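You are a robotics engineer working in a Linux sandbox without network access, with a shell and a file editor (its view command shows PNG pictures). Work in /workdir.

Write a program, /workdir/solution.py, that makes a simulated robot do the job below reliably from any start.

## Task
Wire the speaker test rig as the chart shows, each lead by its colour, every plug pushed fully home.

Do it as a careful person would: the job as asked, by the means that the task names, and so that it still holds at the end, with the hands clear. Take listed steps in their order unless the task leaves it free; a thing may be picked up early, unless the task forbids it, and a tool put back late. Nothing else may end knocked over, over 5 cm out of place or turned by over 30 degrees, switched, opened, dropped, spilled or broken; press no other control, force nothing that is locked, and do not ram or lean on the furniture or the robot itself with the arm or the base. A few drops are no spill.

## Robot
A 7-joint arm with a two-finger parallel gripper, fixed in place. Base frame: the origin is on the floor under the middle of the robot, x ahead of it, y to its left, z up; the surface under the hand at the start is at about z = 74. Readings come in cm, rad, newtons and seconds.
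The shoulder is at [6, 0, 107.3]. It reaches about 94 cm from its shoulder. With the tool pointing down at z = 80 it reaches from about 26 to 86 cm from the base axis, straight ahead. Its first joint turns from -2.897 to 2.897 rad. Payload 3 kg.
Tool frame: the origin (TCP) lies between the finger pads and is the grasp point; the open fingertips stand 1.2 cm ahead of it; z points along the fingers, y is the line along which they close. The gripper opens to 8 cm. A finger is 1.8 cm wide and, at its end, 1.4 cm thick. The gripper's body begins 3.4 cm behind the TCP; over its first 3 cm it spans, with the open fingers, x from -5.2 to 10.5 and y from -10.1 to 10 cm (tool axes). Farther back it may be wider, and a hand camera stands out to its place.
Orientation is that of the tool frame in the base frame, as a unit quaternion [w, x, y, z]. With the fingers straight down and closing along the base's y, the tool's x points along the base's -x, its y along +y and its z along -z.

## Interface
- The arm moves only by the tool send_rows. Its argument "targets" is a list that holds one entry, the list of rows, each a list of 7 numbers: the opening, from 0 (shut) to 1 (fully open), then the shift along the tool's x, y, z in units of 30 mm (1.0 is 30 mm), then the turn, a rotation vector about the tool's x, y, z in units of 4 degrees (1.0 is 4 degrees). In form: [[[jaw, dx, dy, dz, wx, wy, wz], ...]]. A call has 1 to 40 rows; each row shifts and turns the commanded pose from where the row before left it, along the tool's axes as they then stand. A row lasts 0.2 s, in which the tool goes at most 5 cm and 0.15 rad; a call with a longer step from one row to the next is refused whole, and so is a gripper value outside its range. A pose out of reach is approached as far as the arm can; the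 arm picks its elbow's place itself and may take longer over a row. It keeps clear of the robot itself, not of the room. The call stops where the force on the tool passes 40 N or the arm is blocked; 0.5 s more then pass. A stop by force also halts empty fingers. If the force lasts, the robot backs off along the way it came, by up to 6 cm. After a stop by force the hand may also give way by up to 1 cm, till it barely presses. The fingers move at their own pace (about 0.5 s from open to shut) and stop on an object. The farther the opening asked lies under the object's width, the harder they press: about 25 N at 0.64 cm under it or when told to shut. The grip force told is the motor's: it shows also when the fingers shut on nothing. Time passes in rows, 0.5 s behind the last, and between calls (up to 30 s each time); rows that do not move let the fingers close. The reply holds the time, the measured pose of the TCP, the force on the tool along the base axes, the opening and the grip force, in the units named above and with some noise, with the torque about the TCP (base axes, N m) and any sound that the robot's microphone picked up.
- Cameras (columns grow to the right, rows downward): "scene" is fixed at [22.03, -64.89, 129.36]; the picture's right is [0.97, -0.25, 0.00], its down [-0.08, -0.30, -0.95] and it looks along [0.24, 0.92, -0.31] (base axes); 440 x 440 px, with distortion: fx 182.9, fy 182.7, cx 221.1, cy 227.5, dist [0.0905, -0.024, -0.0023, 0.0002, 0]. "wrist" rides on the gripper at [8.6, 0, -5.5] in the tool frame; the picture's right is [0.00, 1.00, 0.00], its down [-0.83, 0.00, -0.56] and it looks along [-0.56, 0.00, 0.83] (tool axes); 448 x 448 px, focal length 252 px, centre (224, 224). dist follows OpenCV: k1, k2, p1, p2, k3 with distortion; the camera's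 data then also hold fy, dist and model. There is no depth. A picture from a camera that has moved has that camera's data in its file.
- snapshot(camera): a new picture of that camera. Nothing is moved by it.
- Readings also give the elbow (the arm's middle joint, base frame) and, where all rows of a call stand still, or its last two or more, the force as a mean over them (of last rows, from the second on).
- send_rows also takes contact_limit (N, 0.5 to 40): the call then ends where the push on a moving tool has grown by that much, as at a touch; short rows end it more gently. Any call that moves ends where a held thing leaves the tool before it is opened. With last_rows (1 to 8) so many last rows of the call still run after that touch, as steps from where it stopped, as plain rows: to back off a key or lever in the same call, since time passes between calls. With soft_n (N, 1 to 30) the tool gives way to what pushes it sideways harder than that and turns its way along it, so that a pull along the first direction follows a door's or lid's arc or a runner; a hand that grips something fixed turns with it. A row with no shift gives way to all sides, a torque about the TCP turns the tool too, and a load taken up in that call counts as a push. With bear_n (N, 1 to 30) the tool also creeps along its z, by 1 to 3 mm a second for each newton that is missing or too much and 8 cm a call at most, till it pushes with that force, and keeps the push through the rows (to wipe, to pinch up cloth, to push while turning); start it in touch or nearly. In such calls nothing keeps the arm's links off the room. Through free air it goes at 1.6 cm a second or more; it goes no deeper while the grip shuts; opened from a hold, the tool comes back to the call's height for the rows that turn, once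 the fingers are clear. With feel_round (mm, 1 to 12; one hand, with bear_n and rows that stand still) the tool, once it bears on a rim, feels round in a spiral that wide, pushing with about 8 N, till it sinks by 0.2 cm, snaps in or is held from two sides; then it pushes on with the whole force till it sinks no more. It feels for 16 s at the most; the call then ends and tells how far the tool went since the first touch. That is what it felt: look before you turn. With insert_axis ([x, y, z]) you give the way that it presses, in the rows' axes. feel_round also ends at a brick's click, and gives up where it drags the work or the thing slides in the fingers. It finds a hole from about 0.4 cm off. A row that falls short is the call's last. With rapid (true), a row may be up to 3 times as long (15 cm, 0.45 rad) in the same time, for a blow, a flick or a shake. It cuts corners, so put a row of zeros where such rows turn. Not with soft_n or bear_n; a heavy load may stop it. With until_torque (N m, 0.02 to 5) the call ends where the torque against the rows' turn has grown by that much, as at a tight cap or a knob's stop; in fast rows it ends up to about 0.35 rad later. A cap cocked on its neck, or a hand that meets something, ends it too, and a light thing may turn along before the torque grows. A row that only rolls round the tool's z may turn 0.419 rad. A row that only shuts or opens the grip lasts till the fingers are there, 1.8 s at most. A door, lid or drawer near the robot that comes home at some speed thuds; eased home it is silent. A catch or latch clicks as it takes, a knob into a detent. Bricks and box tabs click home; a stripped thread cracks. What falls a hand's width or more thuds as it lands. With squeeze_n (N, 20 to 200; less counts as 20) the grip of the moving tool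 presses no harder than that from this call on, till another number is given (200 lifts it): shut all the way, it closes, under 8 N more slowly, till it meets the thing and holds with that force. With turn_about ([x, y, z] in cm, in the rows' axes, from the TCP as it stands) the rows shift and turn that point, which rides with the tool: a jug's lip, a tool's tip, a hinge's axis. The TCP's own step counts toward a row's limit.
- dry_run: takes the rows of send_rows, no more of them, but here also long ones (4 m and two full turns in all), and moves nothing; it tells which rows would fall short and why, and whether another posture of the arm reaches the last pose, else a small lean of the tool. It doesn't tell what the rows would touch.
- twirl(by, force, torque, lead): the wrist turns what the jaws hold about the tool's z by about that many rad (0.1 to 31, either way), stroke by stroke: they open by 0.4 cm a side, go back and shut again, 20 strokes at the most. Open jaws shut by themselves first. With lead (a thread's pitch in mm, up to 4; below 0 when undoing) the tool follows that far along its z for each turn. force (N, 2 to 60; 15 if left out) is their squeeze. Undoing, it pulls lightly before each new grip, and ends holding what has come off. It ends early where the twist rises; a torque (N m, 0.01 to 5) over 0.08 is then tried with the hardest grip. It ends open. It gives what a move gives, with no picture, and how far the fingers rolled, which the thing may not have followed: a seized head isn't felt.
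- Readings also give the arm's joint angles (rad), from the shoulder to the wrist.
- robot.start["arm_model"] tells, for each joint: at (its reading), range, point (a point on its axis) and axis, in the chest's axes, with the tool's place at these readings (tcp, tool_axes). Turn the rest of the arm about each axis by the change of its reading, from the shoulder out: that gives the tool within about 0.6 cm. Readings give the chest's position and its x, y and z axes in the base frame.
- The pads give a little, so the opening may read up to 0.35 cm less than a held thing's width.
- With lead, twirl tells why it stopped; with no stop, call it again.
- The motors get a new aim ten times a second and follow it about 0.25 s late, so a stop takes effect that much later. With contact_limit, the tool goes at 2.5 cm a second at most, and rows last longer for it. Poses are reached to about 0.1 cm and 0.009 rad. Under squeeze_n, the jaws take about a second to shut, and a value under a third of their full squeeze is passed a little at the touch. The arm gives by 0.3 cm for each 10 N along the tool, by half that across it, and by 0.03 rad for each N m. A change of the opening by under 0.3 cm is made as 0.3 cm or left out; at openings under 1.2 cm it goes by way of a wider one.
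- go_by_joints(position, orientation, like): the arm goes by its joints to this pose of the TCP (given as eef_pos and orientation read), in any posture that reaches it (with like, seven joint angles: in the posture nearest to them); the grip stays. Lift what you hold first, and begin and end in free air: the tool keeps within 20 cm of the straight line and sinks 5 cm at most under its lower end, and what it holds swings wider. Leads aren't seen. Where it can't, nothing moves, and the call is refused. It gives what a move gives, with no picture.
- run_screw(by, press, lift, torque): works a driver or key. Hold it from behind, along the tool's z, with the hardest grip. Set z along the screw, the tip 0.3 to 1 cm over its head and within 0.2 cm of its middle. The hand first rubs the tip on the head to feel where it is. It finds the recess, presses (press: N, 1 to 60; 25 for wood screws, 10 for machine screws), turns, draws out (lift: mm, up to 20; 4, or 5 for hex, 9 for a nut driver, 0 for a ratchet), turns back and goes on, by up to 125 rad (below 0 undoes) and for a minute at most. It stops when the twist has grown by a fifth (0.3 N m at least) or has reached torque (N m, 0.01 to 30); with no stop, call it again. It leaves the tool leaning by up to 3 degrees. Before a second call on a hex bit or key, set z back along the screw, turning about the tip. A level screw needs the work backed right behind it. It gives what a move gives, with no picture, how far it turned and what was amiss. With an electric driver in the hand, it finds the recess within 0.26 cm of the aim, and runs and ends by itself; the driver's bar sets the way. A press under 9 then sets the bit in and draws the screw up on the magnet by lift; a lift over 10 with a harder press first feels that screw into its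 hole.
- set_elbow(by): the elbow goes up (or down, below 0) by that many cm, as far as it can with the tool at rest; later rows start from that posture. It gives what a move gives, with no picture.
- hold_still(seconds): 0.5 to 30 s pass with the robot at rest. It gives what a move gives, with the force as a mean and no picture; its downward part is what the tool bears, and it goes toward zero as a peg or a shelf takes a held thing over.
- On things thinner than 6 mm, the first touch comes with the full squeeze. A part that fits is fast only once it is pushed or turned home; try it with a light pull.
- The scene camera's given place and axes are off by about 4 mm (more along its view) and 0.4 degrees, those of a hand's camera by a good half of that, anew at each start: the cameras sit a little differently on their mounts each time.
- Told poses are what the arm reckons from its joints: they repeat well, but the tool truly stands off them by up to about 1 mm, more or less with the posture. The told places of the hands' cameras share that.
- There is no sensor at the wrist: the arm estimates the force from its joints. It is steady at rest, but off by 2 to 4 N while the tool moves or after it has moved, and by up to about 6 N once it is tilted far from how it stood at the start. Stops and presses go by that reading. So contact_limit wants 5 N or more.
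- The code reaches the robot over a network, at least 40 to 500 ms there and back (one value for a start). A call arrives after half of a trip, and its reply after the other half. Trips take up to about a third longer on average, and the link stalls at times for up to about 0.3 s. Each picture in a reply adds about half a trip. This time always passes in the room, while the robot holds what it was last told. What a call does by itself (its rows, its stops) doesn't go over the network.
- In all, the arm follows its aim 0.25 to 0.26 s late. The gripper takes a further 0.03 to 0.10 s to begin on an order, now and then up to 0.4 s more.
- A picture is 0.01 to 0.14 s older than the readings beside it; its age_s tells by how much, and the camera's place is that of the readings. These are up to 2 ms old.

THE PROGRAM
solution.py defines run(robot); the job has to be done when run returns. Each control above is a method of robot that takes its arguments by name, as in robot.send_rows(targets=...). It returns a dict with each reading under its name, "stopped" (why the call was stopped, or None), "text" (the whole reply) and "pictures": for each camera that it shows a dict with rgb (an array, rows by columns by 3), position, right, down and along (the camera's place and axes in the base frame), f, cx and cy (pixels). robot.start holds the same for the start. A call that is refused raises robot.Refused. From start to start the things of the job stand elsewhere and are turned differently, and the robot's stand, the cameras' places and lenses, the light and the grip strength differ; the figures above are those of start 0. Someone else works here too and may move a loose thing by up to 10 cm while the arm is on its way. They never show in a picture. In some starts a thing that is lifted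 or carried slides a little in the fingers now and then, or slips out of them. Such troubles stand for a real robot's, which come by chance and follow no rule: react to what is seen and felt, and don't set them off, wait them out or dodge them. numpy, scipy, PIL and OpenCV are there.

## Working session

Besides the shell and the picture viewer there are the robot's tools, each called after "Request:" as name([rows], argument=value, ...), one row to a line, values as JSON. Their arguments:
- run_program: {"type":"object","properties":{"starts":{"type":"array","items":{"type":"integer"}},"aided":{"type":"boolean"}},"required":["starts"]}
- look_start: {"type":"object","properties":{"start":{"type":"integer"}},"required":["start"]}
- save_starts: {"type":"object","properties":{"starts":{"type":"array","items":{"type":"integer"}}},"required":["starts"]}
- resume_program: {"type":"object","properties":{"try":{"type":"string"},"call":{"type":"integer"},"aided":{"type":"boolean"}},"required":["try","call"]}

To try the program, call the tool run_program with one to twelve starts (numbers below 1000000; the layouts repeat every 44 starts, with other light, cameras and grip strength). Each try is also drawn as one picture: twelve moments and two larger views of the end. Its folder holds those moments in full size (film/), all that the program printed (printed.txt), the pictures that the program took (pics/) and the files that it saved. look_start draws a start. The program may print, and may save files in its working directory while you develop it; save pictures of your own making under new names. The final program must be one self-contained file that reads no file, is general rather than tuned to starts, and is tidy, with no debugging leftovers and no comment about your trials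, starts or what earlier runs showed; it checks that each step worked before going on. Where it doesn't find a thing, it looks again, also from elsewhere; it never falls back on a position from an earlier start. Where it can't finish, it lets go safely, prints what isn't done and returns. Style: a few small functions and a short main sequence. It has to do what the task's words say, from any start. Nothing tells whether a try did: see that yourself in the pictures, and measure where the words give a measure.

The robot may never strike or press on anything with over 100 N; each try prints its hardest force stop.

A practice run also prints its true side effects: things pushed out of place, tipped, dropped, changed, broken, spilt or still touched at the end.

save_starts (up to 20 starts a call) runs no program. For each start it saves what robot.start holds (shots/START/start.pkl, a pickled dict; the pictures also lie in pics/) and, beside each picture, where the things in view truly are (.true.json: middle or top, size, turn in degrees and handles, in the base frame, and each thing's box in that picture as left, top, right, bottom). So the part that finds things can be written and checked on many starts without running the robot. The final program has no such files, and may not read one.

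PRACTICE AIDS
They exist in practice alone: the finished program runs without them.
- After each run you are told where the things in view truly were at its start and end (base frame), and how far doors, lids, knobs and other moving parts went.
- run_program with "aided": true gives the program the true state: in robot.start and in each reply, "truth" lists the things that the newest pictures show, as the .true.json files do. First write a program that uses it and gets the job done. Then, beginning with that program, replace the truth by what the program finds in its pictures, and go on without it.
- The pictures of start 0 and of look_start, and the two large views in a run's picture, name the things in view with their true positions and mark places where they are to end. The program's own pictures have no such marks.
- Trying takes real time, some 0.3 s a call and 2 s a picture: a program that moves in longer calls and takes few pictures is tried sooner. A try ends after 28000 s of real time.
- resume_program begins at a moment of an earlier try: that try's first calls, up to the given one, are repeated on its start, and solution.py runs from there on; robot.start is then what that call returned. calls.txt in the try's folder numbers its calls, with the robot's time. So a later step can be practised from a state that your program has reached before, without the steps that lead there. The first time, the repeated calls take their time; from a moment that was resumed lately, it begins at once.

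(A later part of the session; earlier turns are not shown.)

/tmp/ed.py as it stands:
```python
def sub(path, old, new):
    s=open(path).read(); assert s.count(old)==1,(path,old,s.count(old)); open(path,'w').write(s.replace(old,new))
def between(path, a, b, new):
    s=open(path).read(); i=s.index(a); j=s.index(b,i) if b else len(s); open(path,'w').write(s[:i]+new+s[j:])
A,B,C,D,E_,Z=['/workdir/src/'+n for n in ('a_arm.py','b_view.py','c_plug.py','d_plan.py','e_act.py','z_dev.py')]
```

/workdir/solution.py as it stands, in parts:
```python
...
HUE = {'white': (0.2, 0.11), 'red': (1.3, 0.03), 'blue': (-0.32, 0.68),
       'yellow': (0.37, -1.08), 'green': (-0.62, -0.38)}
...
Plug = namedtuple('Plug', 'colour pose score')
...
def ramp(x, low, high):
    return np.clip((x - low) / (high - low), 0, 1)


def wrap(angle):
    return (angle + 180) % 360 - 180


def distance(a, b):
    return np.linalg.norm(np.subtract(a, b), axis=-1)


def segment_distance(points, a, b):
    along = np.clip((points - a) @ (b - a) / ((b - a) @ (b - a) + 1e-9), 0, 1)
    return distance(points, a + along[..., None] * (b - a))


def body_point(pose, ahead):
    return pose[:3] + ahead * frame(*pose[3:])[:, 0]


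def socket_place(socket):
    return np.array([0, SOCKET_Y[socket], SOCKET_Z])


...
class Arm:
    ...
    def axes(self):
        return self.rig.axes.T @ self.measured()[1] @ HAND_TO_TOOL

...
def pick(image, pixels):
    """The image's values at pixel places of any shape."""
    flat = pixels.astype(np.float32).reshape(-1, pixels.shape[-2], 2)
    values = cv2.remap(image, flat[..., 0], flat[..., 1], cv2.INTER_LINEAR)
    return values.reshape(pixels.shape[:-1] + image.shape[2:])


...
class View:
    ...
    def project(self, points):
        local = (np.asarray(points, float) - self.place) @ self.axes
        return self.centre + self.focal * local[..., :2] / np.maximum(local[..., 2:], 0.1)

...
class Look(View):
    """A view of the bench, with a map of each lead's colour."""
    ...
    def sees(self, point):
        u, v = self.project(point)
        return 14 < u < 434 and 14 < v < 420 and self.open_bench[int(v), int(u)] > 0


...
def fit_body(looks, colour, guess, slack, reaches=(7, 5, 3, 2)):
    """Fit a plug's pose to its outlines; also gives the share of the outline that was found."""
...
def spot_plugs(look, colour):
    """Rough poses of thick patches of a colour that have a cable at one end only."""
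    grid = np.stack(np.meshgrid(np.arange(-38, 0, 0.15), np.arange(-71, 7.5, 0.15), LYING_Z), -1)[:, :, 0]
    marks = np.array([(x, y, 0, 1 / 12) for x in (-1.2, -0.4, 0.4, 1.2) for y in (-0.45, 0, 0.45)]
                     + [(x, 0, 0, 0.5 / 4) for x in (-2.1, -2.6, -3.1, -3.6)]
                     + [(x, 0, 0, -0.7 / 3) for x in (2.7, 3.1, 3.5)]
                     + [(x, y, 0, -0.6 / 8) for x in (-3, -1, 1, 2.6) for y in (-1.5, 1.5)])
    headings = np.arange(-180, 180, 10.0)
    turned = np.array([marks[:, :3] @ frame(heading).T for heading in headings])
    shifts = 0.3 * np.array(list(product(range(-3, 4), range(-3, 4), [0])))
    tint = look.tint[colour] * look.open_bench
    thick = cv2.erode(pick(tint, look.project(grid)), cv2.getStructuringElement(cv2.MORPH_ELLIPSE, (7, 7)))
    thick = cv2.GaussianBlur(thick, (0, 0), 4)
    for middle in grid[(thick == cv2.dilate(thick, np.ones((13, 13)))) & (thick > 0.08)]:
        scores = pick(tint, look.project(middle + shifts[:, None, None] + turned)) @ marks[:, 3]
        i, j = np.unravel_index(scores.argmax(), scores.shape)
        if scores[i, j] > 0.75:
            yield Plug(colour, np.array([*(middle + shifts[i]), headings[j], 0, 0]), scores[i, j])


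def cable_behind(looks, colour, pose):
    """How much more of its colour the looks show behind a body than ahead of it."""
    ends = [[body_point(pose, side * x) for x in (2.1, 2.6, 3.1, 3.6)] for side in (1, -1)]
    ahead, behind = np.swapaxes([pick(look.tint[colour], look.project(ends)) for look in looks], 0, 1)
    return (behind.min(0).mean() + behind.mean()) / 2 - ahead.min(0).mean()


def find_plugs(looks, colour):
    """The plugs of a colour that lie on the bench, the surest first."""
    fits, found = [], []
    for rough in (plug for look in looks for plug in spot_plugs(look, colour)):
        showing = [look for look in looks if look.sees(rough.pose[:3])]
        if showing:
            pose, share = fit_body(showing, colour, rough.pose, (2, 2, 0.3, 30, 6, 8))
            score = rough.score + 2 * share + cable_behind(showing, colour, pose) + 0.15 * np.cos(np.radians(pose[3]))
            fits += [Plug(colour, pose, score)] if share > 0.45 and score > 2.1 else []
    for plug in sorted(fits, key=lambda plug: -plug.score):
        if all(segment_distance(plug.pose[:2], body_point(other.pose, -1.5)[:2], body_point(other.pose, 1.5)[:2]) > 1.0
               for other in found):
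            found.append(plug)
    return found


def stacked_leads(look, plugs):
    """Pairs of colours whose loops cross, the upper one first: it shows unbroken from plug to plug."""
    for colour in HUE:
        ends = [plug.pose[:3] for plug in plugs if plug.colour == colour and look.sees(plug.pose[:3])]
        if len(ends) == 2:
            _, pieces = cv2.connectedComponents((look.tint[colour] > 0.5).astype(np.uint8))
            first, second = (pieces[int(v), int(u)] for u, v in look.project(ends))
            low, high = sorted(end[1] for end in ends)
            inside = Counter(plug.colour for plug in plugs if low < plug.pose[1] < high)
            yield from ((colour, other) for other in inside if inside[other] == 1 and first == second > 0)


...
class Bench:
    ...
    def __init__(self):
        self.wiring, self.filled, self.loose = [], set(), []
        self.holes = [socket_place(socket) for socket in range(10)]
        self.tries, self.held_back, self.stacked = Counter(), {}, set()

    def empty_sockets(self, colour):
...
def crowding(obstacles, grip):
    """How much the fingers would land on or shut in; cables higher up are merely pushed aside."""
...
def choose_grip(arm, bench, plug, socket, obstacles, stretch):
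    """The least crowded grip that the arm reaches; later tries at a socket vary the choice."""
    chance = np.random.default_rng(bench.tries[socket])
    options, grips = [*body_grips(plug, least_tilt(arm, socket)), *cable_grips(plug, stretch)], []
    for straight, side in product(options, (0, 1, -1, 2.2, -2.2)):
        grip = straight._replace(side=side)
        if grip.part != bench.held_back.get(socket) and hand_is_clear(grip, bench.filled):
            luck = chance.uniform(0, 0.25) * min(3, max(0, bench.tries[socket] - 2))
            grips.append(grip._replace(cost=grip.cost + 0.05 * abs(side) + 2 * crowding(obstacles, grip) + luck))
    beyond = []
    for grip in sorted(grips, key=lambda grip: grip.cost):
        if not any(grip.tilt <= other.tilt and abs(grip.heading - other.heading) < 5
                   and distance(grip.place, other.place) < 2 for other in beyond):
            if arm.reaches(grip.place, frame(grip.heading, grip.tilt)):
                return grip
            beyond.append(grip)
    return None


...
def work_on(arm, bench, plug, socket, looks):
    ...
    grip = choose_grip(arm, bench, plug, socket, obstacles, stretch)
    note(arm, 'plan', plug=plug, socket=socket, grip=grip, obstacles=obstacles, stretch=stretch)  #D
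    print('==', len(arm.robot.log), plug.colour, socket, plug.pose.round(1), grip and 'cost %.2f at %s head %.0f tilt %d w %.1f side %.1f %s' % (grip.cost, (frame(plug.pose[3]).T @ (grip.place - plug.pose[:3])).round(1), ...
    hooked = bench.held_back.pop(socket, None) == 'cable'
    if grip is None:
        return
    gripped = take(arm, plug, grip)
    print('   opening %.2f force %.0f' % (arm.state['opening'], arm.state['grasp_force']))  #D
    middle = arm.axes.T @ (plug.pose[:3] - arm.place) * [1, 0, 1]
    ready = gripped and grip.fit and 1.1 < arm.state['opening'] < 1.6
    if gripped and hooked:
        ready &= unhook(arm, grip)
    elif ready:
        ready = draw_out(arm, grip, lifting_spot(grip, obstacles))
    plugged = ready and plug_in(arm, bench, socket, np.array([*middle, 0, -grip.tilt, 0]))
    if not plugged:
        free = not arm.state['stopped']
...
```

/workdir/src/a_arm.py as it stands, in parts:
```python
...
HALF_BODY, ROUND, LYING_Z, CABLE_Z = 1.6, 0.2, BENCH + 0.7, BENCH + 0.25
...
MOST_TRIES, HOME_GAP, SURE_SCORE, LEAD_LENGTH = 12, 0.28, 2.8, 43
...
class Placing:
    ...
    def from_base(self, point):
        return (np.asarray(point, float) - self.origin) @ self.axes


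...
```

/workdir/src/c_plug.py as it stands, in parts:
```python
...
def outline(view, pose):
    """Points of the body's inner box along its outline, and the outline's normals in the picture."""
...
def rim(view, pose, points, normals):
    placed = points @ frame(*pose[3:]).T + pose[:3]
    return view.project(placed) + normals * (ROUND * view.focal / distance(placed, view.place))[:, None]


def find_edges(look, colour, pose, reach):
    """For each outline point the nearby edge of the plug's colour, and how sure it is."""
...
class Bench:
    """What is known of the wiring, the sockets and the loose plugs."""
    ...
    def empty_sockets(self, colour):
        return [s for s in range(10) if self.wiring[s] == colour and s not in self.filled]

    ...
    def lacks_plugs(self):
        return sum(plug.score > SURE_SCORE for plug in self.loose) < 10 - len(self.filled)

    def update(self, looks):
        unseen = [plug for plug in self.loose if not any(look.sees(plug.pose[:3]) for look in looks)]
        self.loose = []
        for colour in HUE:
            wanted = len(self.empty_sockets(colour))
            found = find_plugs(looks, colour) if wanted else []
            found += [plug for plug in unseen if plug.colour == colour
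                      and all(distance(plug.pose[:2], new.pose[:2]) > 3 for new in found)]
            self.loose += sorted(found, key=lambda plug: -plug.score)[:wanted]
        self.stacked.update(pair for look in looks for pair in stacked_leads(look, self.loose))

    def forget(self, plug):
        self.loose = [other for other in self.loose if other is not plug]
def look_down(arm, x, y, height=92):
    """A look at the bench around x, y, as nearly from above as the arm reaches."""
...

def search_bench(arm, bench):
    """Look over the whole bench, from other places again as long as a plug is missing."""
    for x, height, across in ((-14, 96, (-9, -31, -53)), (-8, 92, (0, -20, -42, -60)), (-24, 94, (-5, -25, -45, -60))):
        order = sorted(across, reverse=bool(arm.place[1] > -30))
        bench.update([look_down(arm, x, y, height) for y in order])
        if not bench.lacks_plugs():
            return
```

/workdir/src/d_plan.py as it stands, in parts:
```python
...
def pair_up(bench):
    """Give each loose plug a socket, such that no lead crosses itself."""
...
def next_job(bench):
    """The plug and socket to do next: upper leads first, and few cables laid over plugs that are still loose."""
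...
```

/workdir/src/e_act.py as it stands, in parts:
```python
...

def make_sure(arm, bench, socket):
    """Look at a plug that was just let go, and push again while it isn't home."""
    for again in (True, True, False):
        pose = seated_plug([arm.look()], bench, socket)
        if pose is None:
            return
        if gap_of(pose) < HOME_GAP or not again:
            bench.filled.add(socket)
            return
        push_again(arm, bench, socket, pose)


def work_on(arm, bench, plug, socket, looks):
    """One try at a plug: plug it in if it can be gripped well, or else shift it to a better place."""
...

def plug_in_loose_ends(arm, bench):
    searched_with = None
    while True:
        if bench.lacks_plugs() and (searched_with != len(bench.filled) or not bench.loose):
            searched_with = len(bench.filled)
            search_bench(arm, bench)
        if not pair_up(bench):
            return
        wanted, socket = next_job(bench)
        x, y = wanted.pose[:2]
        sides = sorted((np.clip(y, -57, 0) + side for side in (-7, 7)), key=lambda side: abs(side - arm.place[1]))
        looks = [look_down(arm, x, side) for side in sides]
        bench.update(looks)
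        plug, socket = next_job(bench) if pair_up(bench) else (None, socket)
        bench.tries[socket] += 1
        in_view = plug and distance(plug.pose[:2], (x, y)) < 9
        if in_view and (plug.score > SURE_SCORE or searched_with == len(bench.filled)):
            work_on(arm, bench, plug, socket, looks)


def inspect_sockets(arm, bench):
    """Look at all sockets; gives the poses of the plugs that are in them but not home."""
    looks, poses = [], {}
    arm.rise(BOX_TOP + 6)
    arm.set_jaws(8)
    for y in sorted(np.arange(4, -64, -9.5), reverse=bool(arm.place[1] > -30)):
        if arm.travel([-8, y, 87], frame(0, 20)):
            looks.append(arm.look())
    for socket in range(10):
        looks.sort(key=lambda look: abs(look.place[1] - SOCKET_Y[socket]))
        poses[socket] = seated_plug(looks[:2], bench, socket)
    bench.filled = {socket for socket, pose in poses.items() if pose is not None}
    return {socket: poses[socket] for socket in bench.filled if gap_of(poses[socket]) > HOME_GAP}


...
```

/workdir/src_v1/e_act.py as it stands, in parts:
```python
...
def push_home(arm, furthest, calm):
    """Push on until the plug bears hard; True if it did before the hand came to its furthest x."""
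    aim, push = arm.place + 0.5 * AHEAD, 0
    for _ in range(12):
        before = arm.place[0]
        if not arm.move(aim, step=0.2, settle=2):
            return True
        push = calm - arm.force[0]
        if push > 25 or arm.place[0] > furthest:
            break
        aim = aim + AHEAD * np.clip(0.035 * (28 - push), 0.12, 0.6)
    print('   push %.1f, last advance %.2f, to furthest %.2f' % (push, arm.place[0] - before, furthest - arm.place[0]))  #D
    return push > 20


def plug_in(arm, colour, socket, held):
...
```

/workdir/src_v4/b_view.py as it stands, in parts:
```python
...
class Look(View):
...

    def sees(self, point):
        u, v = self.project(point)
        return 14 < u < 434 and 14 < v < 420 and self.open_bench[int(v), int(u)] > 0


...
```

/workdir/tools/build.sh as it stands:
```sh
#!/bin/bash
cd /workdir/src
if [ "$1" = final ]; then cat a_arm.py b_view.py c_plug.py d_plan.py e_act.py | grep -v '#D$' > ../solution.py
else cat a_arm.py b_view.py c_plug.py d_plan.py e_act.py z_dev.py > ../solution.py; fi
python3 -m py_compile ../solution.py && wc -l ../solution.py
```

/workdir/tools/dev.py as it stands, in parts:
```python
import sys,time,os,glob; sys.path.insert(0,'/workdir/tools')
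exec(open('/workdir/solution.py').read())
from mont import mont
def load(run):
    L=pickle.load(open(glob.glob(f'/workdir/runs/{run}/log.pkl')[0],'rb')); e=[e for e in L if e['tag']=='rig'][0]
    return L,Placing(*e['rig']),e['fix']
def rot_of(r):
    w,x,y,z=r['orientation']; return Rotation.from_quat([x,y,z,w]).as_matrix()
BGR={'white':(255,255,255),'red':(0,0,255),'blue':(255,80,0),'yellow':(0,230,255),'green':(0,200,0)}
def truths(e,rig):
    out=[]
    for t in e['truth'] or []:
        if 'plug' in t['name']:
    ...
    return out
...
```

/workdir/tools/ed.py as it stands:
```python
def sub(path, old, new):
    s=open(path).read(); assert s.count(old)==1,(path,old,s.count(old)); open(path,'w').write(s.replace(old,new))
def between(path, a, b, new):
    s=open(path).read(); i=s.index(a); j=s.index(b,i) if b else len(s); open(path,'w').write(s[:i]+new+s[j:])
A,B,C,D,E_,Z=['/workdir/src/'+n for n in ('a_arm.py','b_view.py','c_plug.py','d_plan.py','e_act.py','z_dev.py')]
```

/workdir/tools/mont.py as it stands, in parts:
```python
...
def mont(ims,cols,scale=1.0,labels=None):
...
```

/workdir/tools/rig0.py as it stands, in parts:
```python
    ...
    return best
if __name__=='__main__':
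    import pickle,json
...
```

```bash
cd /workdir && cp solution.py /tmp/old_solution.py && python3 - <<'EOF'
exec(open('tools/ed.py').read())
sub(C,"""    thick = cv2.GaussianBlur(thick, (0, 0), 4)
    for middle in grid[(thick == cv2.dilate(thick, np.ones((13, 13)))) & (thick > 0.08)]:
        scores = pick(tint, look.project(middle + shifts[:, None, None] + turned)) @ marks[:, 3]
        i, j = np.unravel_index(scores.argmax(), scores.shape)
        if scores[i, j] > 0.75:
            yield Plug(colour, np.array([*(middle + shifts[i]), headings[j], 0, 0]), scores[i, j])
""","""    for _ in range(12):
        _, thickest, _, (column, row) = cv2.minMaxLoc(cv2.GaussianBlur(thick, (0, 0), 4))
        if thickest < 0.08:
            return
        places = grid[row, column] + shifts
        scores = pick(tint, look.project(places[:, None, None] + turned)) @ marks[:, 3]
        i, j = np.unravel_index(scores.argmax(), scores.shape)
        pose = np.array([*places[i], headings[j], 0, 0])
        thick[(body_distance(grid, pose) < 0.9) | (distance(grid, grid[row, column]) < 0.6)] = 0
        if scores[i, j] > 0.75:
            yield Plug(colour, pose, scores[i, j])
""")
sub(A,"""def socket_place(socket):""",'''def body_distance(points, pose):
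    """How far points lie from a plug's middle line, seen from above."""
    return segment_distance(points[..., :2], body_point(pose, -1.5)[:2], body_point(pose, 1.5)[:2])


def socket_place(socket):''')
between(C,"def find_plugs(looks, colour):","def stacked_leads",'''def find_plugs(looks, colour):
    """The plugs of a colour that lie on the bench, the surest first."""
    fits, found, slack = [], [], (2, 2, 0.3, 30, 6, 8)
    for rough in (plug for look in looks for plug in spot_plugs(look, colour)):
        showing = [look for look in looks if look.sees(rough.pose[:3])]
        if not showing:
            continue
        pose, share = fit_body(showing, colour, rough.pose, slack)
        if cable_behind(showing, colour, pose) < -0.5:
            pose, share = fit_body(showing, colour, [*pose[:3], wrap(pose[3] + 180), 0, 0], slack)
        score = rough.score + 2 * share + cable_behind(showing, colour, pose) + 0.15 * np.cos(np.radians(pose[3]))
        if share > 0.45 and score > 2.1:
            fits.append(Plug(colour, pose, score))
    for plug in sorted(fits, key=lambda plug: -plug.score):
        if all(body_distance(plug.pose, other.pose) > 1.0 for other in found):
            found.append(plug)
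    return found


''')
# failed grips
sub(C,"""        self.tries, self.held_back, self.stacked = Counter(), {}, set()
""","""        self.tries, self.held_back, self.stacked, self.missed = Counter(), {}, set(), []
""")
sub(D,"""            luck = chance.uniform(0, 0.25) * min(3, max(0, bench.tries[socket] - 2))
            grips.append(grip._replace(cost=grip.cost + 0.05 * abs(side) + 2 * crowding(obstacles, grip) + luck))
""","""            cost = grip.cost + 0.05 * abs(side) + 2 * crowding(obstacles, grip)
            cost += chance.uniform(0, 0.25) * min(3, max(0, bench.tries[socket] - 2))
            cost += sum(ramp(distance(grip.place, place), 3.5, 2) for place in bench.missed)
            grips.append(grip._replace(cost=cost))
""")
sub(D,'"""The least crowded grip that the arm reaches; later tries at a socket vary the choice."""','"""The least crowded grip that the arm reaches; later tries vary the choice and shun grips that missed."""')
sub(E_,"""    middle = arm.axes.T""","""    if not gripped:
        bench.missed.append(grip.place)
    middle = arm.axes.T""")
EOF
bash tools/build.sh
cat > tools/cmp.py <<'EOF'
import sys,time
exec(open('/workdir/tools/dev.py').read())
print=real_print
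old={}; exec(open('/tmp/old_solution.py').read(),old)
for run in sys.argv[1:]:
    L,rig,fix=load(run); n=0; t0=t1=0
    for k,e in enumerate(L):
        if e['tag']!='plan': continue
        looks=[Look(L[j]['pic'],fix,rig) for j in (k-2,k-1)]
        for c in HUE:
            t=time.time(); a=old['find_plugs'](looks,c); t0+=time.time()-t; t=time.time(); b=find_plugs(looks,c); t1+=time.time()-t; n+=len(a)
            same=lambda p,q: distance(p.pose[:2],q.pose[:2])<0.4 and abs(wrap(p.pose[3]-q.pose[3]))<10
            lost=[p for p in a if not any(same(p,q) for q in b)]; new=[p for p in b if not any(same(p,q) for q in a)]
            f=lambda P:[(p.pose[[0,1,3]].round(0).tolist(),round(float(p.score),1)) for p in P]
            if lost or new: print(run,k,c,'lost',f(lost),'new',f(new),'of',len(b))
    print(run,n,round(t0),round(t1))
EOF
(python3 tools/cmp.py 036_start82 032_start95 032_start133 035_start78 035_start81 > /tmp/c1.txt &
python3 tools/cmp.py 032_start113 032_start143 031_start89 036_start108 036_start102 033_start60 > /tmp/c2.txt; wait); cat /tmp/c1.txt /tmp/c2.txt | cut -c1-150
```

```text
1218 ../solution.py
036_start82 53 blue lost [] new [([-17.0, -49.0, -22.0], 3.9), ([-18.0, -46.0, -45.0], 3.9)] of 2
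036_start82 59 blue lost [] new [([-18.0, -46.0, -44.0], 4.0)] of 2
036_start82 63 blue lost [] new [([-17.0, -46.0, -43.0], 3.9)] of 2
036_start82 67 blue lost [] new [([-18.0, -47.0, -42.0], 3.9)] of 2
036_start82 71 blue lost [] new [([-18.0, -47.0, -44.0], 3.8)] of 2
036_start82 75 blue lost [] new [([-18.0, -47.0, -44.0], 3.7)] of 1
036_start82 92 blue lost [] new [([-18.0, -47.0, -42.0], 3.7)] of 1
036_start82 109 blue lost [] new [([-18.0, -47.0, -43.0], 3.8)] of 2
036_start82 113 blue lost [] new [([-18.0, -47.0, -43.0], 3.7)] of 2
036_start82 130 blue lost [] new [([-18.0, -47.0, -43.0], 3.7)] of 2
036_start82 147 blue lost [] new [([-18.0, -47.0, -43.0], 3.8)] of 2
036_start82 151 blue lost [] new [([-18.0, -47.0, -42.0], 3.8)] of 2
036_start82 155 blue lost [] new [([-18.0, -48.0, -44.0], 3.7)] of 2
036_start82 159 blue lost [] new [([-18.0, -48.0, -43.0], 3.8)] of 2
036_start82 163 blue lost [] new [([-18.0, -48.0, -44.0], 3.8)] of 2
036_start82 167 blue lost [] new [([-17.0, -48.0, -45.0], 3.7)] of 2
036_start82 59 2 5
032_start95 87 2 4
032_start133 44 1 2
035_start78 42 1 2
035_start81 42 1 2
032_start113 45 1 2
032_start143 39 1 2
031_start89 39 1 2
036_start108 49 2 2
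036_start102 46 1 2
033_start60 42 1 2
```

```bash
cd /workdir && cat > tools/miss.py <<'EOF'
import sys,glob,pickle,re
for d in sorted(glob.glob(f'/workdir/runs/{sys.argv[1]}*')):
    try: L=pickle.load(open(d+'/log.pkl','rb'))
    except Exception: continue
    s=''.join('l' if e['tag']=='look_down' else '.' for e in L)
    R=[(m.start(),len(m.group())) for m in re.finditer('l+',s)]
    R=[r for i,r in enumerate(R) if r[1]>(7 if i==0 else 4)]
    if R: print(d.split('/')[-1],R)
EOF
python3 tools/miss.py 03[2356]
```

```text
032_start133 [(41, 5), (50, 5)]
032_start139 [(29, 17)]
032_start143 [(17, 5), (26, 5)]
032_start177 [(41, 5)]
032_start47 [(41, 5)]
032_start72 [(26, 5)]
032_start80 [(19, 11), (34, 5)]
032_start95 [(25, 5), (74, 5)]
033_start105 [(23, 5), (63, 5)]
033_start48 [(47, 5)]
033_start50 [(23, 5), (56, 5)]
033_start52 [(17, 7)]
033_start53 [(55, 37)]
033_start58 [(19, 9), (32, 5), (123, 5)]
033_start59 [(9, 21), (41, 5), (68, 7), (85, 5)]
035_start64 [(29, 5)]
035_start70 [(23, 5)]
035_start71 [(47, 5)]
035_start75 [(29, 5)]
035_start77 [(8, 21), (39, 5)]
035_start81 [(29, 7), (40, 5)]
036_start102 [(17, 21), (42, 5)]
036_start108 [(29, 5)]
036_start119 [(29, 9), (60, 5)]
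036_start120 [(36, 5)]
036_start125 [(47, 7)]
036_start82 [(40, 13), (79, 13), (96, 13), (117, 13), (134, 13), (177, 11), (196, 11), (215, 11), (234, 11)]
036_start85 [(24, 5), (43, 15), (68, 5)]
036_start87 [(8, 9), (27, 5)]
```

```bash
cd /workdir && python3 - <<'EOF'
exec(open('/workdir/tools/dev.py').read())
print=real_print
for run,a,n in (('033_start53',55,37),('033_start59',9,21),('035_start77',8,21),('036_start102',17,21),('036_start85',43,15),('032_start139',29,17)):
    L,rig,fix=load(run)
    print(run,' '.join('%.0f,%.0f'%tuple(rig.from_base(L[k]['r']['eef_pos'])[:2]) for k in range(a,a+n)))
    e=L[a+n]; print('   then',e['tag'],e.get('socket'),np.round(e['plug'][1],0) if 'plug' in e else '')
EOF
```

```text
033_start53 -17,-53 -17,-31 -17,-9 -13,-25 -13,-39 -21,-33 -21,-47 -13,-39 -13,-24 -21,-33 -21,-47 -13,-39 -13,-25 -21,-33 -21,-47 -13,-39 -13,-24 -21,-33 -21,-47 -13,-39 -13,-25 -21,-33 -21,-47 -13,-39 -13,-25 -21,-33 -21,-47 -13,-39 -13,-25 -21,-33 -21,-47 -13,-38 -13,-25 -21,-33 -21,-47 -21,-47 -21,-33
   then plan 4 [-18. -40.  75.  59.   1.  -8.]
033_start59 -17,-53 -17,-31 -17,-9 -12,-7 -12,7 -16,-7 -16,-21 -12,-8 -12,7 -16,-7 -16,-21 -12,-8 -12,7 -16,-7 -16,-21 -12,-8 -12,7 -16,-7 -16,-21 -12,-49 -12,-63
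   then plan 9 [ -4. -56.  75.   6.   1.   9.]
035_start77 -17,-53 -17,-31 -17,-9 -12,-11 -12,3 -12,-10 -12,-24 -12,-11 -12,4 -12,-10 -12,-24 -12,-11 -12,4 -12,-10 -12,-24 -12,-10 -12,4 -12,-10 -12,-24 -17,-23 -17,-36
   then plan 5 [-14. -29.  75.  -1.   0.  -0.]
036_start102 -14,-24 -14,-9 -12,-7 -12,7 -17,-9 -17,-31 -17,-53 -12,-7 -12,7 -14,-9 -14,-23 -12,-7 -12,7 -14,-9 -14,-23 -12,-7 -12,7 -14,-9 -14,-23 -12,-7 -12,7
   then plan 1 [-6.  4. 75. 43.  1. -6.]
036_start85 -12,-25 -12,-39 -17,-53 -17,-31 -17,-9 -12,-25 -12,-39 -13,-50 -13,-64 -12,-39 -12,-25 -13,-50 -13,-64 -12,-39 -12,-25
   then plan 5 [ -8. -32.  75. -14.   1.  -2.]
032_start139 -13,-35 -13,-21 -17,-9 -17,-31 -17,-53 -13,-36 -13,-21 -17,-31 -17,-46 -13,-36 -13,-22 -17,-31 -17,-45 -13,-36 -13,-22 -13,-22 -13,-36
   then plan 5 [-10. -29.  75.  22.   1.   1.]
```

```bash
cd /workdir && cat > tools/replay.py <<'EOF'
exec(open('/workdir/tools/dev.py').read())
print=real_print
def replay(run,upto,show):
    L,rig,fix=load(run); b=Bench(); b.wiring=['white','red','white','red','blue','yellow','blue','yellow','green','green']; k=0; last=None
    while k<upto:
        e=L[k]
        if e['tag']=='plan': last=e
        if e['tag']=='make_sure' and last['socket'] not in b.filled:
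            b.filled.add(last['socket']); b.loose=[p for p in b.loose if not(p.colour==last['plug'][0] and distance(p.pose[:2],last['plug'][1][:2])<1)]
        if e['tag']!='look_down': k+=1; continue
        z=rig.from_base(e['r']['eef_pos'])[2]; n=3 if z>95 else 2
        b.update([Look(L[j]['pic'],fix,rig) for j in range(k,k+n)])
        if k>=show:
            p,s=next_job(b); print(k,'y',[round(rig.from_base(L[j]['r']['eef_pos'])[1]) for j in range(k,k+n)],'->',s,' '.join('%s(%.0f,%.0f,%.0f)%.1f'%(q.colour[0],*q.pose[[0,1,3]],q.score) for q in b.loose),[a[0]+c[0] for a,c in b.stacked])
        k+=n
if __name__=='__main__' and len(sys.argv)>1:
    for a in sys.argv[1:]:
        r,s,u=a.split(':'); print(r); replay(r,int(u),int(s))
EOF
python3 tools/replay.py 033_start53:55:66 033_start59:9:19 035_start77:8:18 036_start102:17:30 036_start85:43:56
```

```text
033_start53
55 y [-53, -31, -9] -> 5 b(-13,-54,4)4.3 b(-18,-40,58)4.2 y(-10,-32,21)4.3 []
58 y [-25, -39] -> 6 b(-18,-40,58)4.2 y(-10,-32,22)4.2 []
60 y [-33, -47] -> 5 b(-18,-40,58)4.3 b(-13,-54,4)4.1 y(-10,-32,22)4.3 []
62 y [-39, -24] -> 6 b(-18,-40,58)4.2 y(-10,-32,23)4.2 []
64 y [-33, -47] -> 5 b(-18,-40,58)4.3 b(-13,-54,5)4.2 y(-10,-32,21)4.3 []
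033_start59
9 y [-53, -31, -9] -> 1 w(-10,-20,29)4.3 w(-13,-14,28)4.3 r(-9,-0,-10)4.4 r(-10,-7,-10)4.4 b(-16,-47,40)4.3 b(-20,-41,38)3.9 y(-11,-33,11)4.3 y(-9,-40,15)4.1 g(-4,-56,4)4.4 g(-5,-49,6)4.3 []
12 y [-7, 7] -> 2 w(-13,-14,28)4.0 r(-10,-7,-10)4.4 r(-9,-0,-11)4.2 b(-16,-47,40)4.3 b(-20,-41,38)3.9 y(-11,-33,11)4.3 y(-9,-40,15)4.1 g(-4,-56,4)4.4 g(-5,-49,6)4.3 []
14 y [-7, -21] -> 1 w(-13,-14,28)4.4 w(-10,-20,27)4.3 r(-10,-7,-10)4.4 r(-9,-0,-10)4.3 b(-16,-47,40)4.3 b(-20,-41,38)3.9 y(-11,-33,13)4.4 y(-9,-40,14)4.3 g(-4,-56,4)4.4 g(-5,-49,6)4.3 []
16 y [-8, 7] -> 2 w(-13,-14,28)4.1 r(-10,-7,-10)4.4 r(-9,-0,-11)4.2 b(-16,-47,40)4.3 b(-20,-41,38)3.9 y(-11,-33,13)4.4 y(-9,-40,14)4.3 g(-4,-56,4)4.4 g(-5,-49,6)4.3 []
18 y [-7, -21] -> 1 w(-13,-14,28)4.4 w(-10,-20,28)4.3 r(-10,-7,-11)4.4 r(-9,-0,-10)4.3 b(-16,-47,40)4.3 b(-20,-41,38)3.9 y(-11,-33,13)4.4 y(-9,-40,14)4.3 g(-4,-56,4)4.4 g(-5,-49,6)4.3 []
035_start77
8 y [-53, -31, -9] -> 3 w(-5,-22,39)4.1 w(-9,-17,40)4.1 r(-6,-4,-3)4.4 r(-6,4,-2)4.3 b(-11,-41,-18)4.3 b(-13,-47,-18)4.2 y(-15,-36,-2)4.3 y(-14,-29,-0)4.3 g(-10,-54,20)4.3 g(-7,-61,18)4.3 []
11 y [-11, 3] -> 2 w(-9,-17,38)3.8 r(-6,4,-3)4.4 r(-6,-4,-3)4.2 b(-11,-41,-18)4.3 b(-13,-47,-18)4.2 y(-15,-36,-2)4.3 y(-14,-29,1)4.2 g(-10,-54,20)4.3 g(-7,-61,18)4.3 []
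13 y [-10, -24] -> 3 w(-5,-22,39)4.2 w(-9,-17,39)4.1 r(-6,3,-4)4.4 r(-6,-3,-2)4.4 b(-11,-41,-17)4.4 b(-13,-47,-18)4.2 y(-15,-36,-1)4.2 y(-14,-30,-0)4.2 g(-10,-54,20)4.3 g(-7,-61,18)4.3 []
15 y [-11, 4] -> 2 w(-9,-17,38)3.7 r(-6,4,-3)4.4 r(-6,-4,-3)4.2 b(-11,-41,-17)4.4 b(-13,-47,-18)4.2 y(-15,-36,-1)4.2 y(-14,-29,1)4.2 g(-10,-54,20)4.3 g(-7,-61,18)4.3 []
17 y [-10, -24] -> 3 w(-5,-22,38)4.1 w(-9,-17,39)4.1 r(-6,3,-4)4.4 r(-6,-3,-2)4.3 b(-11,-41,-17)4.4 b(-13,-47,-18)4.2 y(-15,-36,-1)4.2 y(-14,-30,0)4.2 g(-10,-54,20)4.3 g(-7,-61,18)4.3 []
036_start102
17 y [-24, -9] -> 1 w(-11,-23,5)4.3 w(-11,-16,5)3.6 r(-6,4,43)4.1 b(-7,-51,1)4.4 b(-7,-44,7)4.3 y(-5,-36,5)4.4 y(-5,-29,3)4.3 g(-15,-53,12)4.3 g(-17,-46,16)4.2 []
19 y [-7, 7] -> 2 w(-11,-16,5)3.8 r(-6,4,44)4.3 b(-7,-51,1)4.4 b(-7,-44,7)4.3 y(-5,-36,5)4.4 y(-6,-29,6)4.3 g(-15,-53,12)4.3 g(-17,-46,16)4.2 []
21 y [-9, -31, -53] -> 1 w(-11,-23,5)4.4 w(-11,-16,3)3.5 r(-6,4,43)4.2 b(-7,-51,1)4.4 b(-7,-44,5)4.3 y(-6,-29,4)4.4 y(-5,-36,4)4.3 g(-15,-53,12)4.3 g(-17,-46,16)4.2 []
24 y [-7, 7] -> 2 w(-11,-16,4)3.5 r(-6,4,44)4.3 b(-7,-51,1)4.4 b(-7,-44,5)4.3 y(-6,-29,6)4.3 y(-5,-36,4)4.3 g(-15,-53,12)4.3 g(-17,-46,16)4.2 []
26 y [-9, -23] -> 1 w(-11,-23,5)4.4 w(-11,-16,6)3.6 r(-6,4,43)4.2 b(-7,-51,1)4.4 b(-7,-44,7)4.4 y(-5,-36,5)4.4 y(-5,-29,4)4.3 g(-15,-53,12)4.3 g(-17,-46,16)4.2 []
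28 y [-7, 7] -> 2 w(-11,-16,4)3.5 r(-6,4,43)4.3 b(-7,-51,1)4.4 b(-7,-44,7)4.4 y(-5,-36,5)4.4 y(-6,-29,6)4.3 g(-15,-53,12)4.3 g(-17,-46,16)4.2 []
036_start85
43 y [-25, -39] -> 9 b(-12,-51,13)4.3 b(-14,-44,12)4.3 y(-10,-39,-14)4.3 y(-8,-32,-14)4.3 g(-10,-67,2)4.4 []
45 y [-53, -31, -9] -> 5 b(-12,-51,12)4.4 b(-14,-44,13)4.2 y(-8,-32,-13)4.3 y(-10,-39,-14)4.2 g(-10,-67,1)4.4 g(-10,-60,1)4.3 []
48 y [-25, -39] -> 9 b(-12,-51,12)4.3 b(-14,-44,12)4.3 y(-10,-39,-13)4.3 y(-8,-32,-14)4.2 g(-10,-67,1)4.4 []
50 y [-50, -64] -> 5 b(-12,-51,12)4.4 b(-14,-44,12)4.3 y(-10,-38,-14)4.3 y(-8,-32,-14)4.2 g(-10,-67,3)4.4 g(-10,-60,3)4.1 []
52 y [-39, -25] -> 9 b(-12,-51,12)4.3 b(-14,-44,12)4.3 y(-10,-38,-13)4.3 y(-8,-32,-15)4.3 g(-10,-67,3)4.4 []
54 y [-50, -64] -> 5 b(-12,-51,12)4.4 b(-14,-44,12)4.3 y(-10,-38,-14)4.3 y(-8,-32,-14)4.2 g(-10,-67,3)4.3 g(-10,-60,3)4.2 []
```

```bash
cd /workdir && python3 - <<'EOF'
exec(open('tools/ed.py').read())
sub(B,"""    def sees(self, point):
        u, v = self.project(point)
        return 14 < u < 434 and 14 < v < 420""","""    def sees(self, point, margin=14):
        u, v = self.project(point)
        return margin < u < 448 - margin and 14 < v < 420""")
between(C,"    def update(self, looks):","        self.stacked.update",'''    def update(self, looks):
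        """Take over what the looks show, and keep the plugs that lie beyond them or at their rim."""
        unseen = [plug for plug in self.loose if not any(look.sees(plug.pose[:3], 60) for look in looks)]
        self.loose = []
        for colour in HUE:
            wanted = len(self.empty_sockets(colour))
            found = find_plugs(looks, colour) if wanted else []
            ranked = [(plug.score + 0.5, plug) for plug in found]
            ranked += [(plug.score, plug) for plug in unseen if plug.colour == colour
                       and all(distance(plug.pose[:2], new.pose[:2]) > 1.5 for new in found)]
            self.loose += [plug for _, plug in sorted(ranked, key=lambda entry: -entry[0])[:wanted]]
''')
sub(C,"""def search_bench(arm, bench):""",'''def look_closely(arm, plug):
    """Two looks at a plug, one from either side."""
    x, y = plug.pose[0], np.clip(plug.pose[1], -57, 0)
    return [look_down(arm, x, side) for side in sorted((y - 7, y + 7), key=lambda side: abs(side - arm.place[1]))]


def search_bench(arm, bench):''')
between(E_,"def plug_in_loose_ends(arm, bench):","def inspect_sockets",'''def plug_in_loose_ends(arm, bench):
    """Work on one plug after another; a close look may change the choice, but not twice running."""
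    searched_with, worked = None, True
    while True:
        if bench.lacks_plugs() and (searched_with != len(bench.filled) or not bench.loose):
            searched_with = len(bench.filled)
            search_bench(arm, bench)
        if not pair_up(bench):
            return
        plug, socket = next_job(bench)
        place, looks = plug.pose[:2], look_closely(arm, plug)
        bench.update(looks)
        jobs = sorted(pair_up(bench), key=lambda job: distance(job[0].pose[:2], place))
        if jobs:
            plug, socket = next_job(bench) if worked else jobs[0]
        bench.tries[socket] += 1
        believed = plug.score > SURE_SCORE or searched_with == len(bench.filled)
        worked = jobs and believed and distance(plug.pose[:2], place) < 9
        if worked:
            work_on(arm, bench, plug, socket, looks)


''')
EOF
bash tools/build.sh; python3 tools/replay.py 033_start53:55:62 033_start59:9:16 035_start77:8:15 036_start102:17:26 036_start85:43:50 | cut -c1-170
```

```text
1228 ../solution.py
033_start53
55 y [-53, -31, -9] -> 5 b(-13,-54,4)4.3 b(-18,-40,58)4.2 y(-10,-32,21)4.3 []
58 y [-25, -39] -> 6 b(-18,-40,58)4.2 y(-10,-32,22)4.2 []
60 y [-33, -47] -> 5 b(-18,-40,58)4.3 b(-13,-54,4)4.1 y(-10,-32,22)4.3 []
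033_start59
9 y [-53, -31, -9] -> 1 w(-10,-20,29)4.3 w(-13,-14,28)4.3 r(-9,-0,-10)4.4 r(-10,-7,-10)4.4 b(-16,-47,40)4.3 b(-20,-41,38)3.9 y(-11,-33,11)4.3 y(-9,-40,15)4.1 g(-4,-56,4)4
12 y [-7, 7] -> 2 w(-13,-14,28)4.0 r(-10,-7,-10)4.4 r(-9,-0,-11)4.2 b(-16,-47,40)4.3 b(-20,-41,38)3.9 y(-11,-33,11)4.3 y(-9,-40,15)4.1 g(-4,-56,4)4.4 g(-5,-49,6)4.3 []
14 y [-7, -21] -> 1 w(-13,-14,28)4.4 w(-10,-20,27)4.3 r(-10,-7,-10)4.4 r(-9,-0,-10)4.3 b(-16,-47,40)4.3 b(-20,-41,38)3.9 y(-11,-33,13)4.4 y(-9,-40,14)4.3 g(-4,-56,4)4.4 g
035_start77
8 y [-53, -31, -9] -> 3 w(-5,-22,39)4.1 w(-9,-17,40)4.1 r(-6,-4,-3)4.4 r(-6,4,-2)4.3 b(-11,-41,-18)4.3 b(-13,-47,-18)4.2 y(-15,-36,-2)4.3 y(-14,-29,-0)4.3 g(-10,-54,20)4.
11 y [-11, 3] -> 2 w(-9,-17,38)3.8 r(-6,4,-3)4.4 r(-6,-4,-3)4.2 b(-11,-41,-18)4.3 b(-13,-47,-18)4.2 y(-14,-29,1)4.2 y(-15,-36,-2)4.3 g(-10,-54,20)4.3 g(-7,-61,18)4.3 []
13 y [-10, -24] -> 3 w(-5,-22,39)4.2 w(-9,-17,39)4.1 r(-6,3,-4)4.4 r(-6,-3,-2)4.4 b(-11,-41,-17)4.4 b(-13,-47,-18)4.2 y(-15,-36,-1)4.2 y(-14,-30,-0)4.2 g(-10,-54,20)4.3 g
036_start102
17 y [-24, -9] -> 1 w(-11,-23,5)4.3 w(-11,-16,5)3.6 r(-6,4,43)4.1 b(-7,-44,7)4.3 b(-7,-51,1)4.4 y(-5,-36,5)4.4 y(-5,-29,3)4.3 g(-15,-53,12)4.3 g(-17,-46,16)4.2 []
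19 y [-7, 7] -> 2 w(-11,-16,5)3.8 r(-6,4,44)4.3 b(-7,-51,1)4.4 b(-7,-44,7)4.3 y(-6,-29,6)4.3 y(-5,-36,5)4.4 g(-15,-53,12)4.3 g(-17,-46,16)4.2 []
21 y [-9, -31, -53] -> 1 w(-11,-23,5)4.4 w(-11,-16,3)3.5 r(-6,4,43)4.2 b(-7,-51,1)4.4 b(-7,-44,5)4.3 y(-6,-29,4)4.4 y(-5,-36,4)4.3 g(-15,-53,12)4.3 g(-17,-46,16)4.2 []
24 y [-7, 7] -> 2 w(-11,-16,4)3.5 r(-6,4,44)4.3 b(-7,-51,1)4.4 b(-7,-44,5)4.3 y(-6,-29,6)4.3 y(-5,-36,4)4.3 g(-15,-53,12)4.3 g(-17,-46,16)4.2 []
036_start85
43 y [-25, -39] -> 5 b(-12,-51,13)4.3 b(-14,-44,12)4.3 y(-10,-39,-14)4.3 y(-8,-32,-14)4.3 g(-10,-67,2)4.4 g(-10,-60,2)4.4 []
45 y [-53, -31, -9] -> 5 b(-12,-51,12)4.4 b(-14,-44,13)4.2 y(-8,-32,-13)4.3 y(-10,-39,-14)4.2 g(-10,-67,1)4.4 g(-10,-60,1)4.3 []
48 y [-25, -39] -> 5 b(-12,-51,12)4.3 b(-14,-44,12)4.3 y(-10,-39,-13)4.3 y(-8,-32,-14)4.2 g(-10,-67,1)4.4 g(-10,-60,1)4.3 []
```

```bash
cd /workdir && python3 - <<'EOF'
exec(open('/workdir/tools/dev.py').read())
print=real_print
ims=[];lab=[]
for run,k,c,p in (('033_start53',59,'blue',(-13,-54)),('033_start59',12,'white',(-10,-20)),('035_start77',11,'white',(-5,-22)),('036_start102',19,'white',(-11,-23))):
    L,rig,fix=load(run); look=Look(L[k]['pic'],fix,rig); u,v=look.project([*p,LYING_Z])
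    print(run,round(u),round(v),look.sees([*p,LYING_Z],60),[(r.pose[[0,1,3]].round(0).tolist(),round(float(r.score),2)) for r in spot_plugs(look,c)])
    im=L[k]['pic']['rgb'][...,::-1].copy(); cv2.circle(im,(int(u),int(v)),22,(255,0,255),1); ims.append(im[::-1,::-1].copy()); lab.append(run)
cv2.imwrite('/workdir/v/a.png',mont(ims,4,0.85,lab))
EOF
```

```text
033_start53 72 191 True [([-18.0, -40.0, 60.0], 1.5), ([-13.0, -54.0, 0.0], 1.18)]
033_start59 99 213 True [([-10.0, -21.0, 20.0], 1.48), ([-13.0, -14.0, 30.0], 1.49)]
035_start77 122 254 True [([-5.0, -23.0, 30.0], 1.49), ([-9.0, -17.0, 40.0], 1.48)]
036_start102 67 201 True [([-11.0, -24.0, 0.0], 1.5), ([-11.0, -16.0, 0.0], 1.23)]
```

View /workdir/v/a.png

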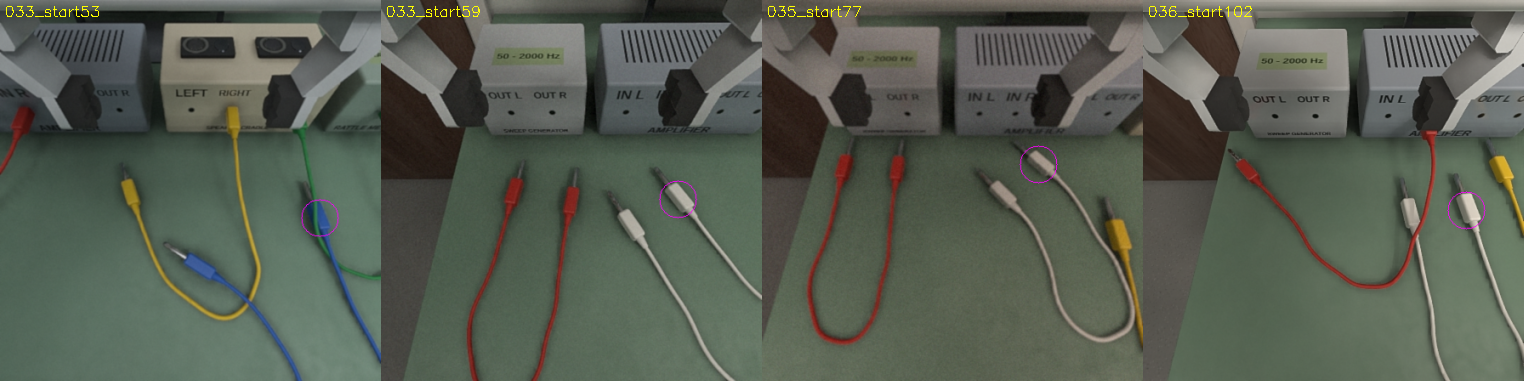

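```bash
cd /workdir && python3 - <<'EOF'
exec(open('/workdir/tools/dev.py').read())
print=real_print
for run,ks,c,p in (('033_start53',(58,59),'blue',(-13,-54)),('033_start59',(12,13),'white',(-10,-20)),('035_start77',(11,12),'white',(-5,-22)),('036_start102',(19,20),'white',(-11,-23))):
    L,rig,fix=load(run); looks=[Look(L[k]['pic'],fix,rig) for k in ks]
    for look in looks:
        for r in spot_plugs(look,c):
            if distance(r.pose[:2],p)<2:
                sh=[l for l in looks if l.sees(r.pose[:3])]
                pose,share=fit_body(sh,c,r.pose,(2,2,0.3,30,6,8))
                print(run,[l.project(r.pose[:3]).round() for l in looks],len(sh),pose.round(1),round(share,2),round(cable_behind(sh,c,pose),2))
    print('  ',[(q.pose[:2].round(),round(float(q.score),1)) for q in find_plugs(looks,c)])
EOF
```

```text
033_start53 [array([-71., 188.]), array([ 67., 187.])] 1 [-13.6 -54.7  74.7  -4.8   0.7  -0.1] 0.36 0.71
   [(array([-18., -40.]), 4.2)]
033_start59 [array([ 92., 215.]), array([-45., 216.])] 1 [ -9.5 -20.7  74.7  21.   -0.8  -2.4] 0.3 1.0
   [(array([-13., -14.]), 4.0)]
035_start77 [array([115., 256.]), array([-10., 256.])] 1 [ -4.9 -22.7  74.7  18.4  -0.8  -4.1] 0.36 -0.18
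   [(array([ -9., -17.]), 3.8)]
036_start102 [array([ 61., 201.]), array([-77., 201.])] 1 [-10.6 -23.8  74.7   3.1   0.4  -2.5] 0.28 0.3
   [(array([-11., -16.]), 3.8)]
```

```bash
cd /workdir && python3 - <<'EOF'
exec(open('/workdir/tools/dev.py').read())
print=real_print
ims=[];lab=[]
for run,k,c,p in (('033_start53',59,'blue',(-13,-54)),('033_start59',12,'white',(-10,-20)),('035_start77',11,'white',(-5,-22)),('036_start102',19,'white',(-11,-23))):
    L,rig,fix=load(run); look=Look(L[k]['pic'],fix,rig)
    r=[r for r in spot_plugs(look,c) if distance(r.pose[:2],p)<2][0]
    pose,share=fit_body([look],c,r.pose,(2,2,0.3,30,6,8)); print(r.pose,pose.round(2),share)
    u,v=look.project(r.pose[:3]).astype(int); S=7
    im=cv2.resize(look.rgb[v-32:v+32,u-32:u+32,::-1],None,fx=S,fy=S,interpolation=cv2.INTER_CUBIC)
    px=lambda q:tuple(((q-[u-32,v-32]+0.5)*S).astype(int).tolist())
    for P,col in ((r.pose,(0,255,255)),(pose,(255,0,255))):
        for q in rim(look,P,*outline(look,P)): cv2.circle(im,px(q),2,col,-1)
    pts,n,edges,sure=find_edges(look,c,r.pose,7)
    for q,s in zip(edges,sure): cv2.circle(im,px(q),3,(0,int(255*s),0),1)
    ims.append(im); lab.append(run)
cv2.imwrite('/workdir/v/a.png',mont(ims,4,0.85,lab))
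EOF
```

```text
[-13.4  -54.35  74.7    0.     0.     0.  ] [-13.56 -54.68  74.69  -4.83   0.65  -0.07] 0.36333951052319163
[ -9.8  -20.75  74.7   20.     0.     0.  ] [ -9.5  -20.66  74.71  20.97  -0.76  -2.37] 0.2998735066270256
[ -4.85 -22.85  74.7   30.     0.     0.  ] [ -4.85 -22.68  74.69  18.41  -0.75  -4.08] 0.3648654403315538
[-11.  -23.6  74.7   0.    0.    0. ] [-10.64 -23.77  74.67   3.08   0.36  -2.53] 0.2807339518912671
```

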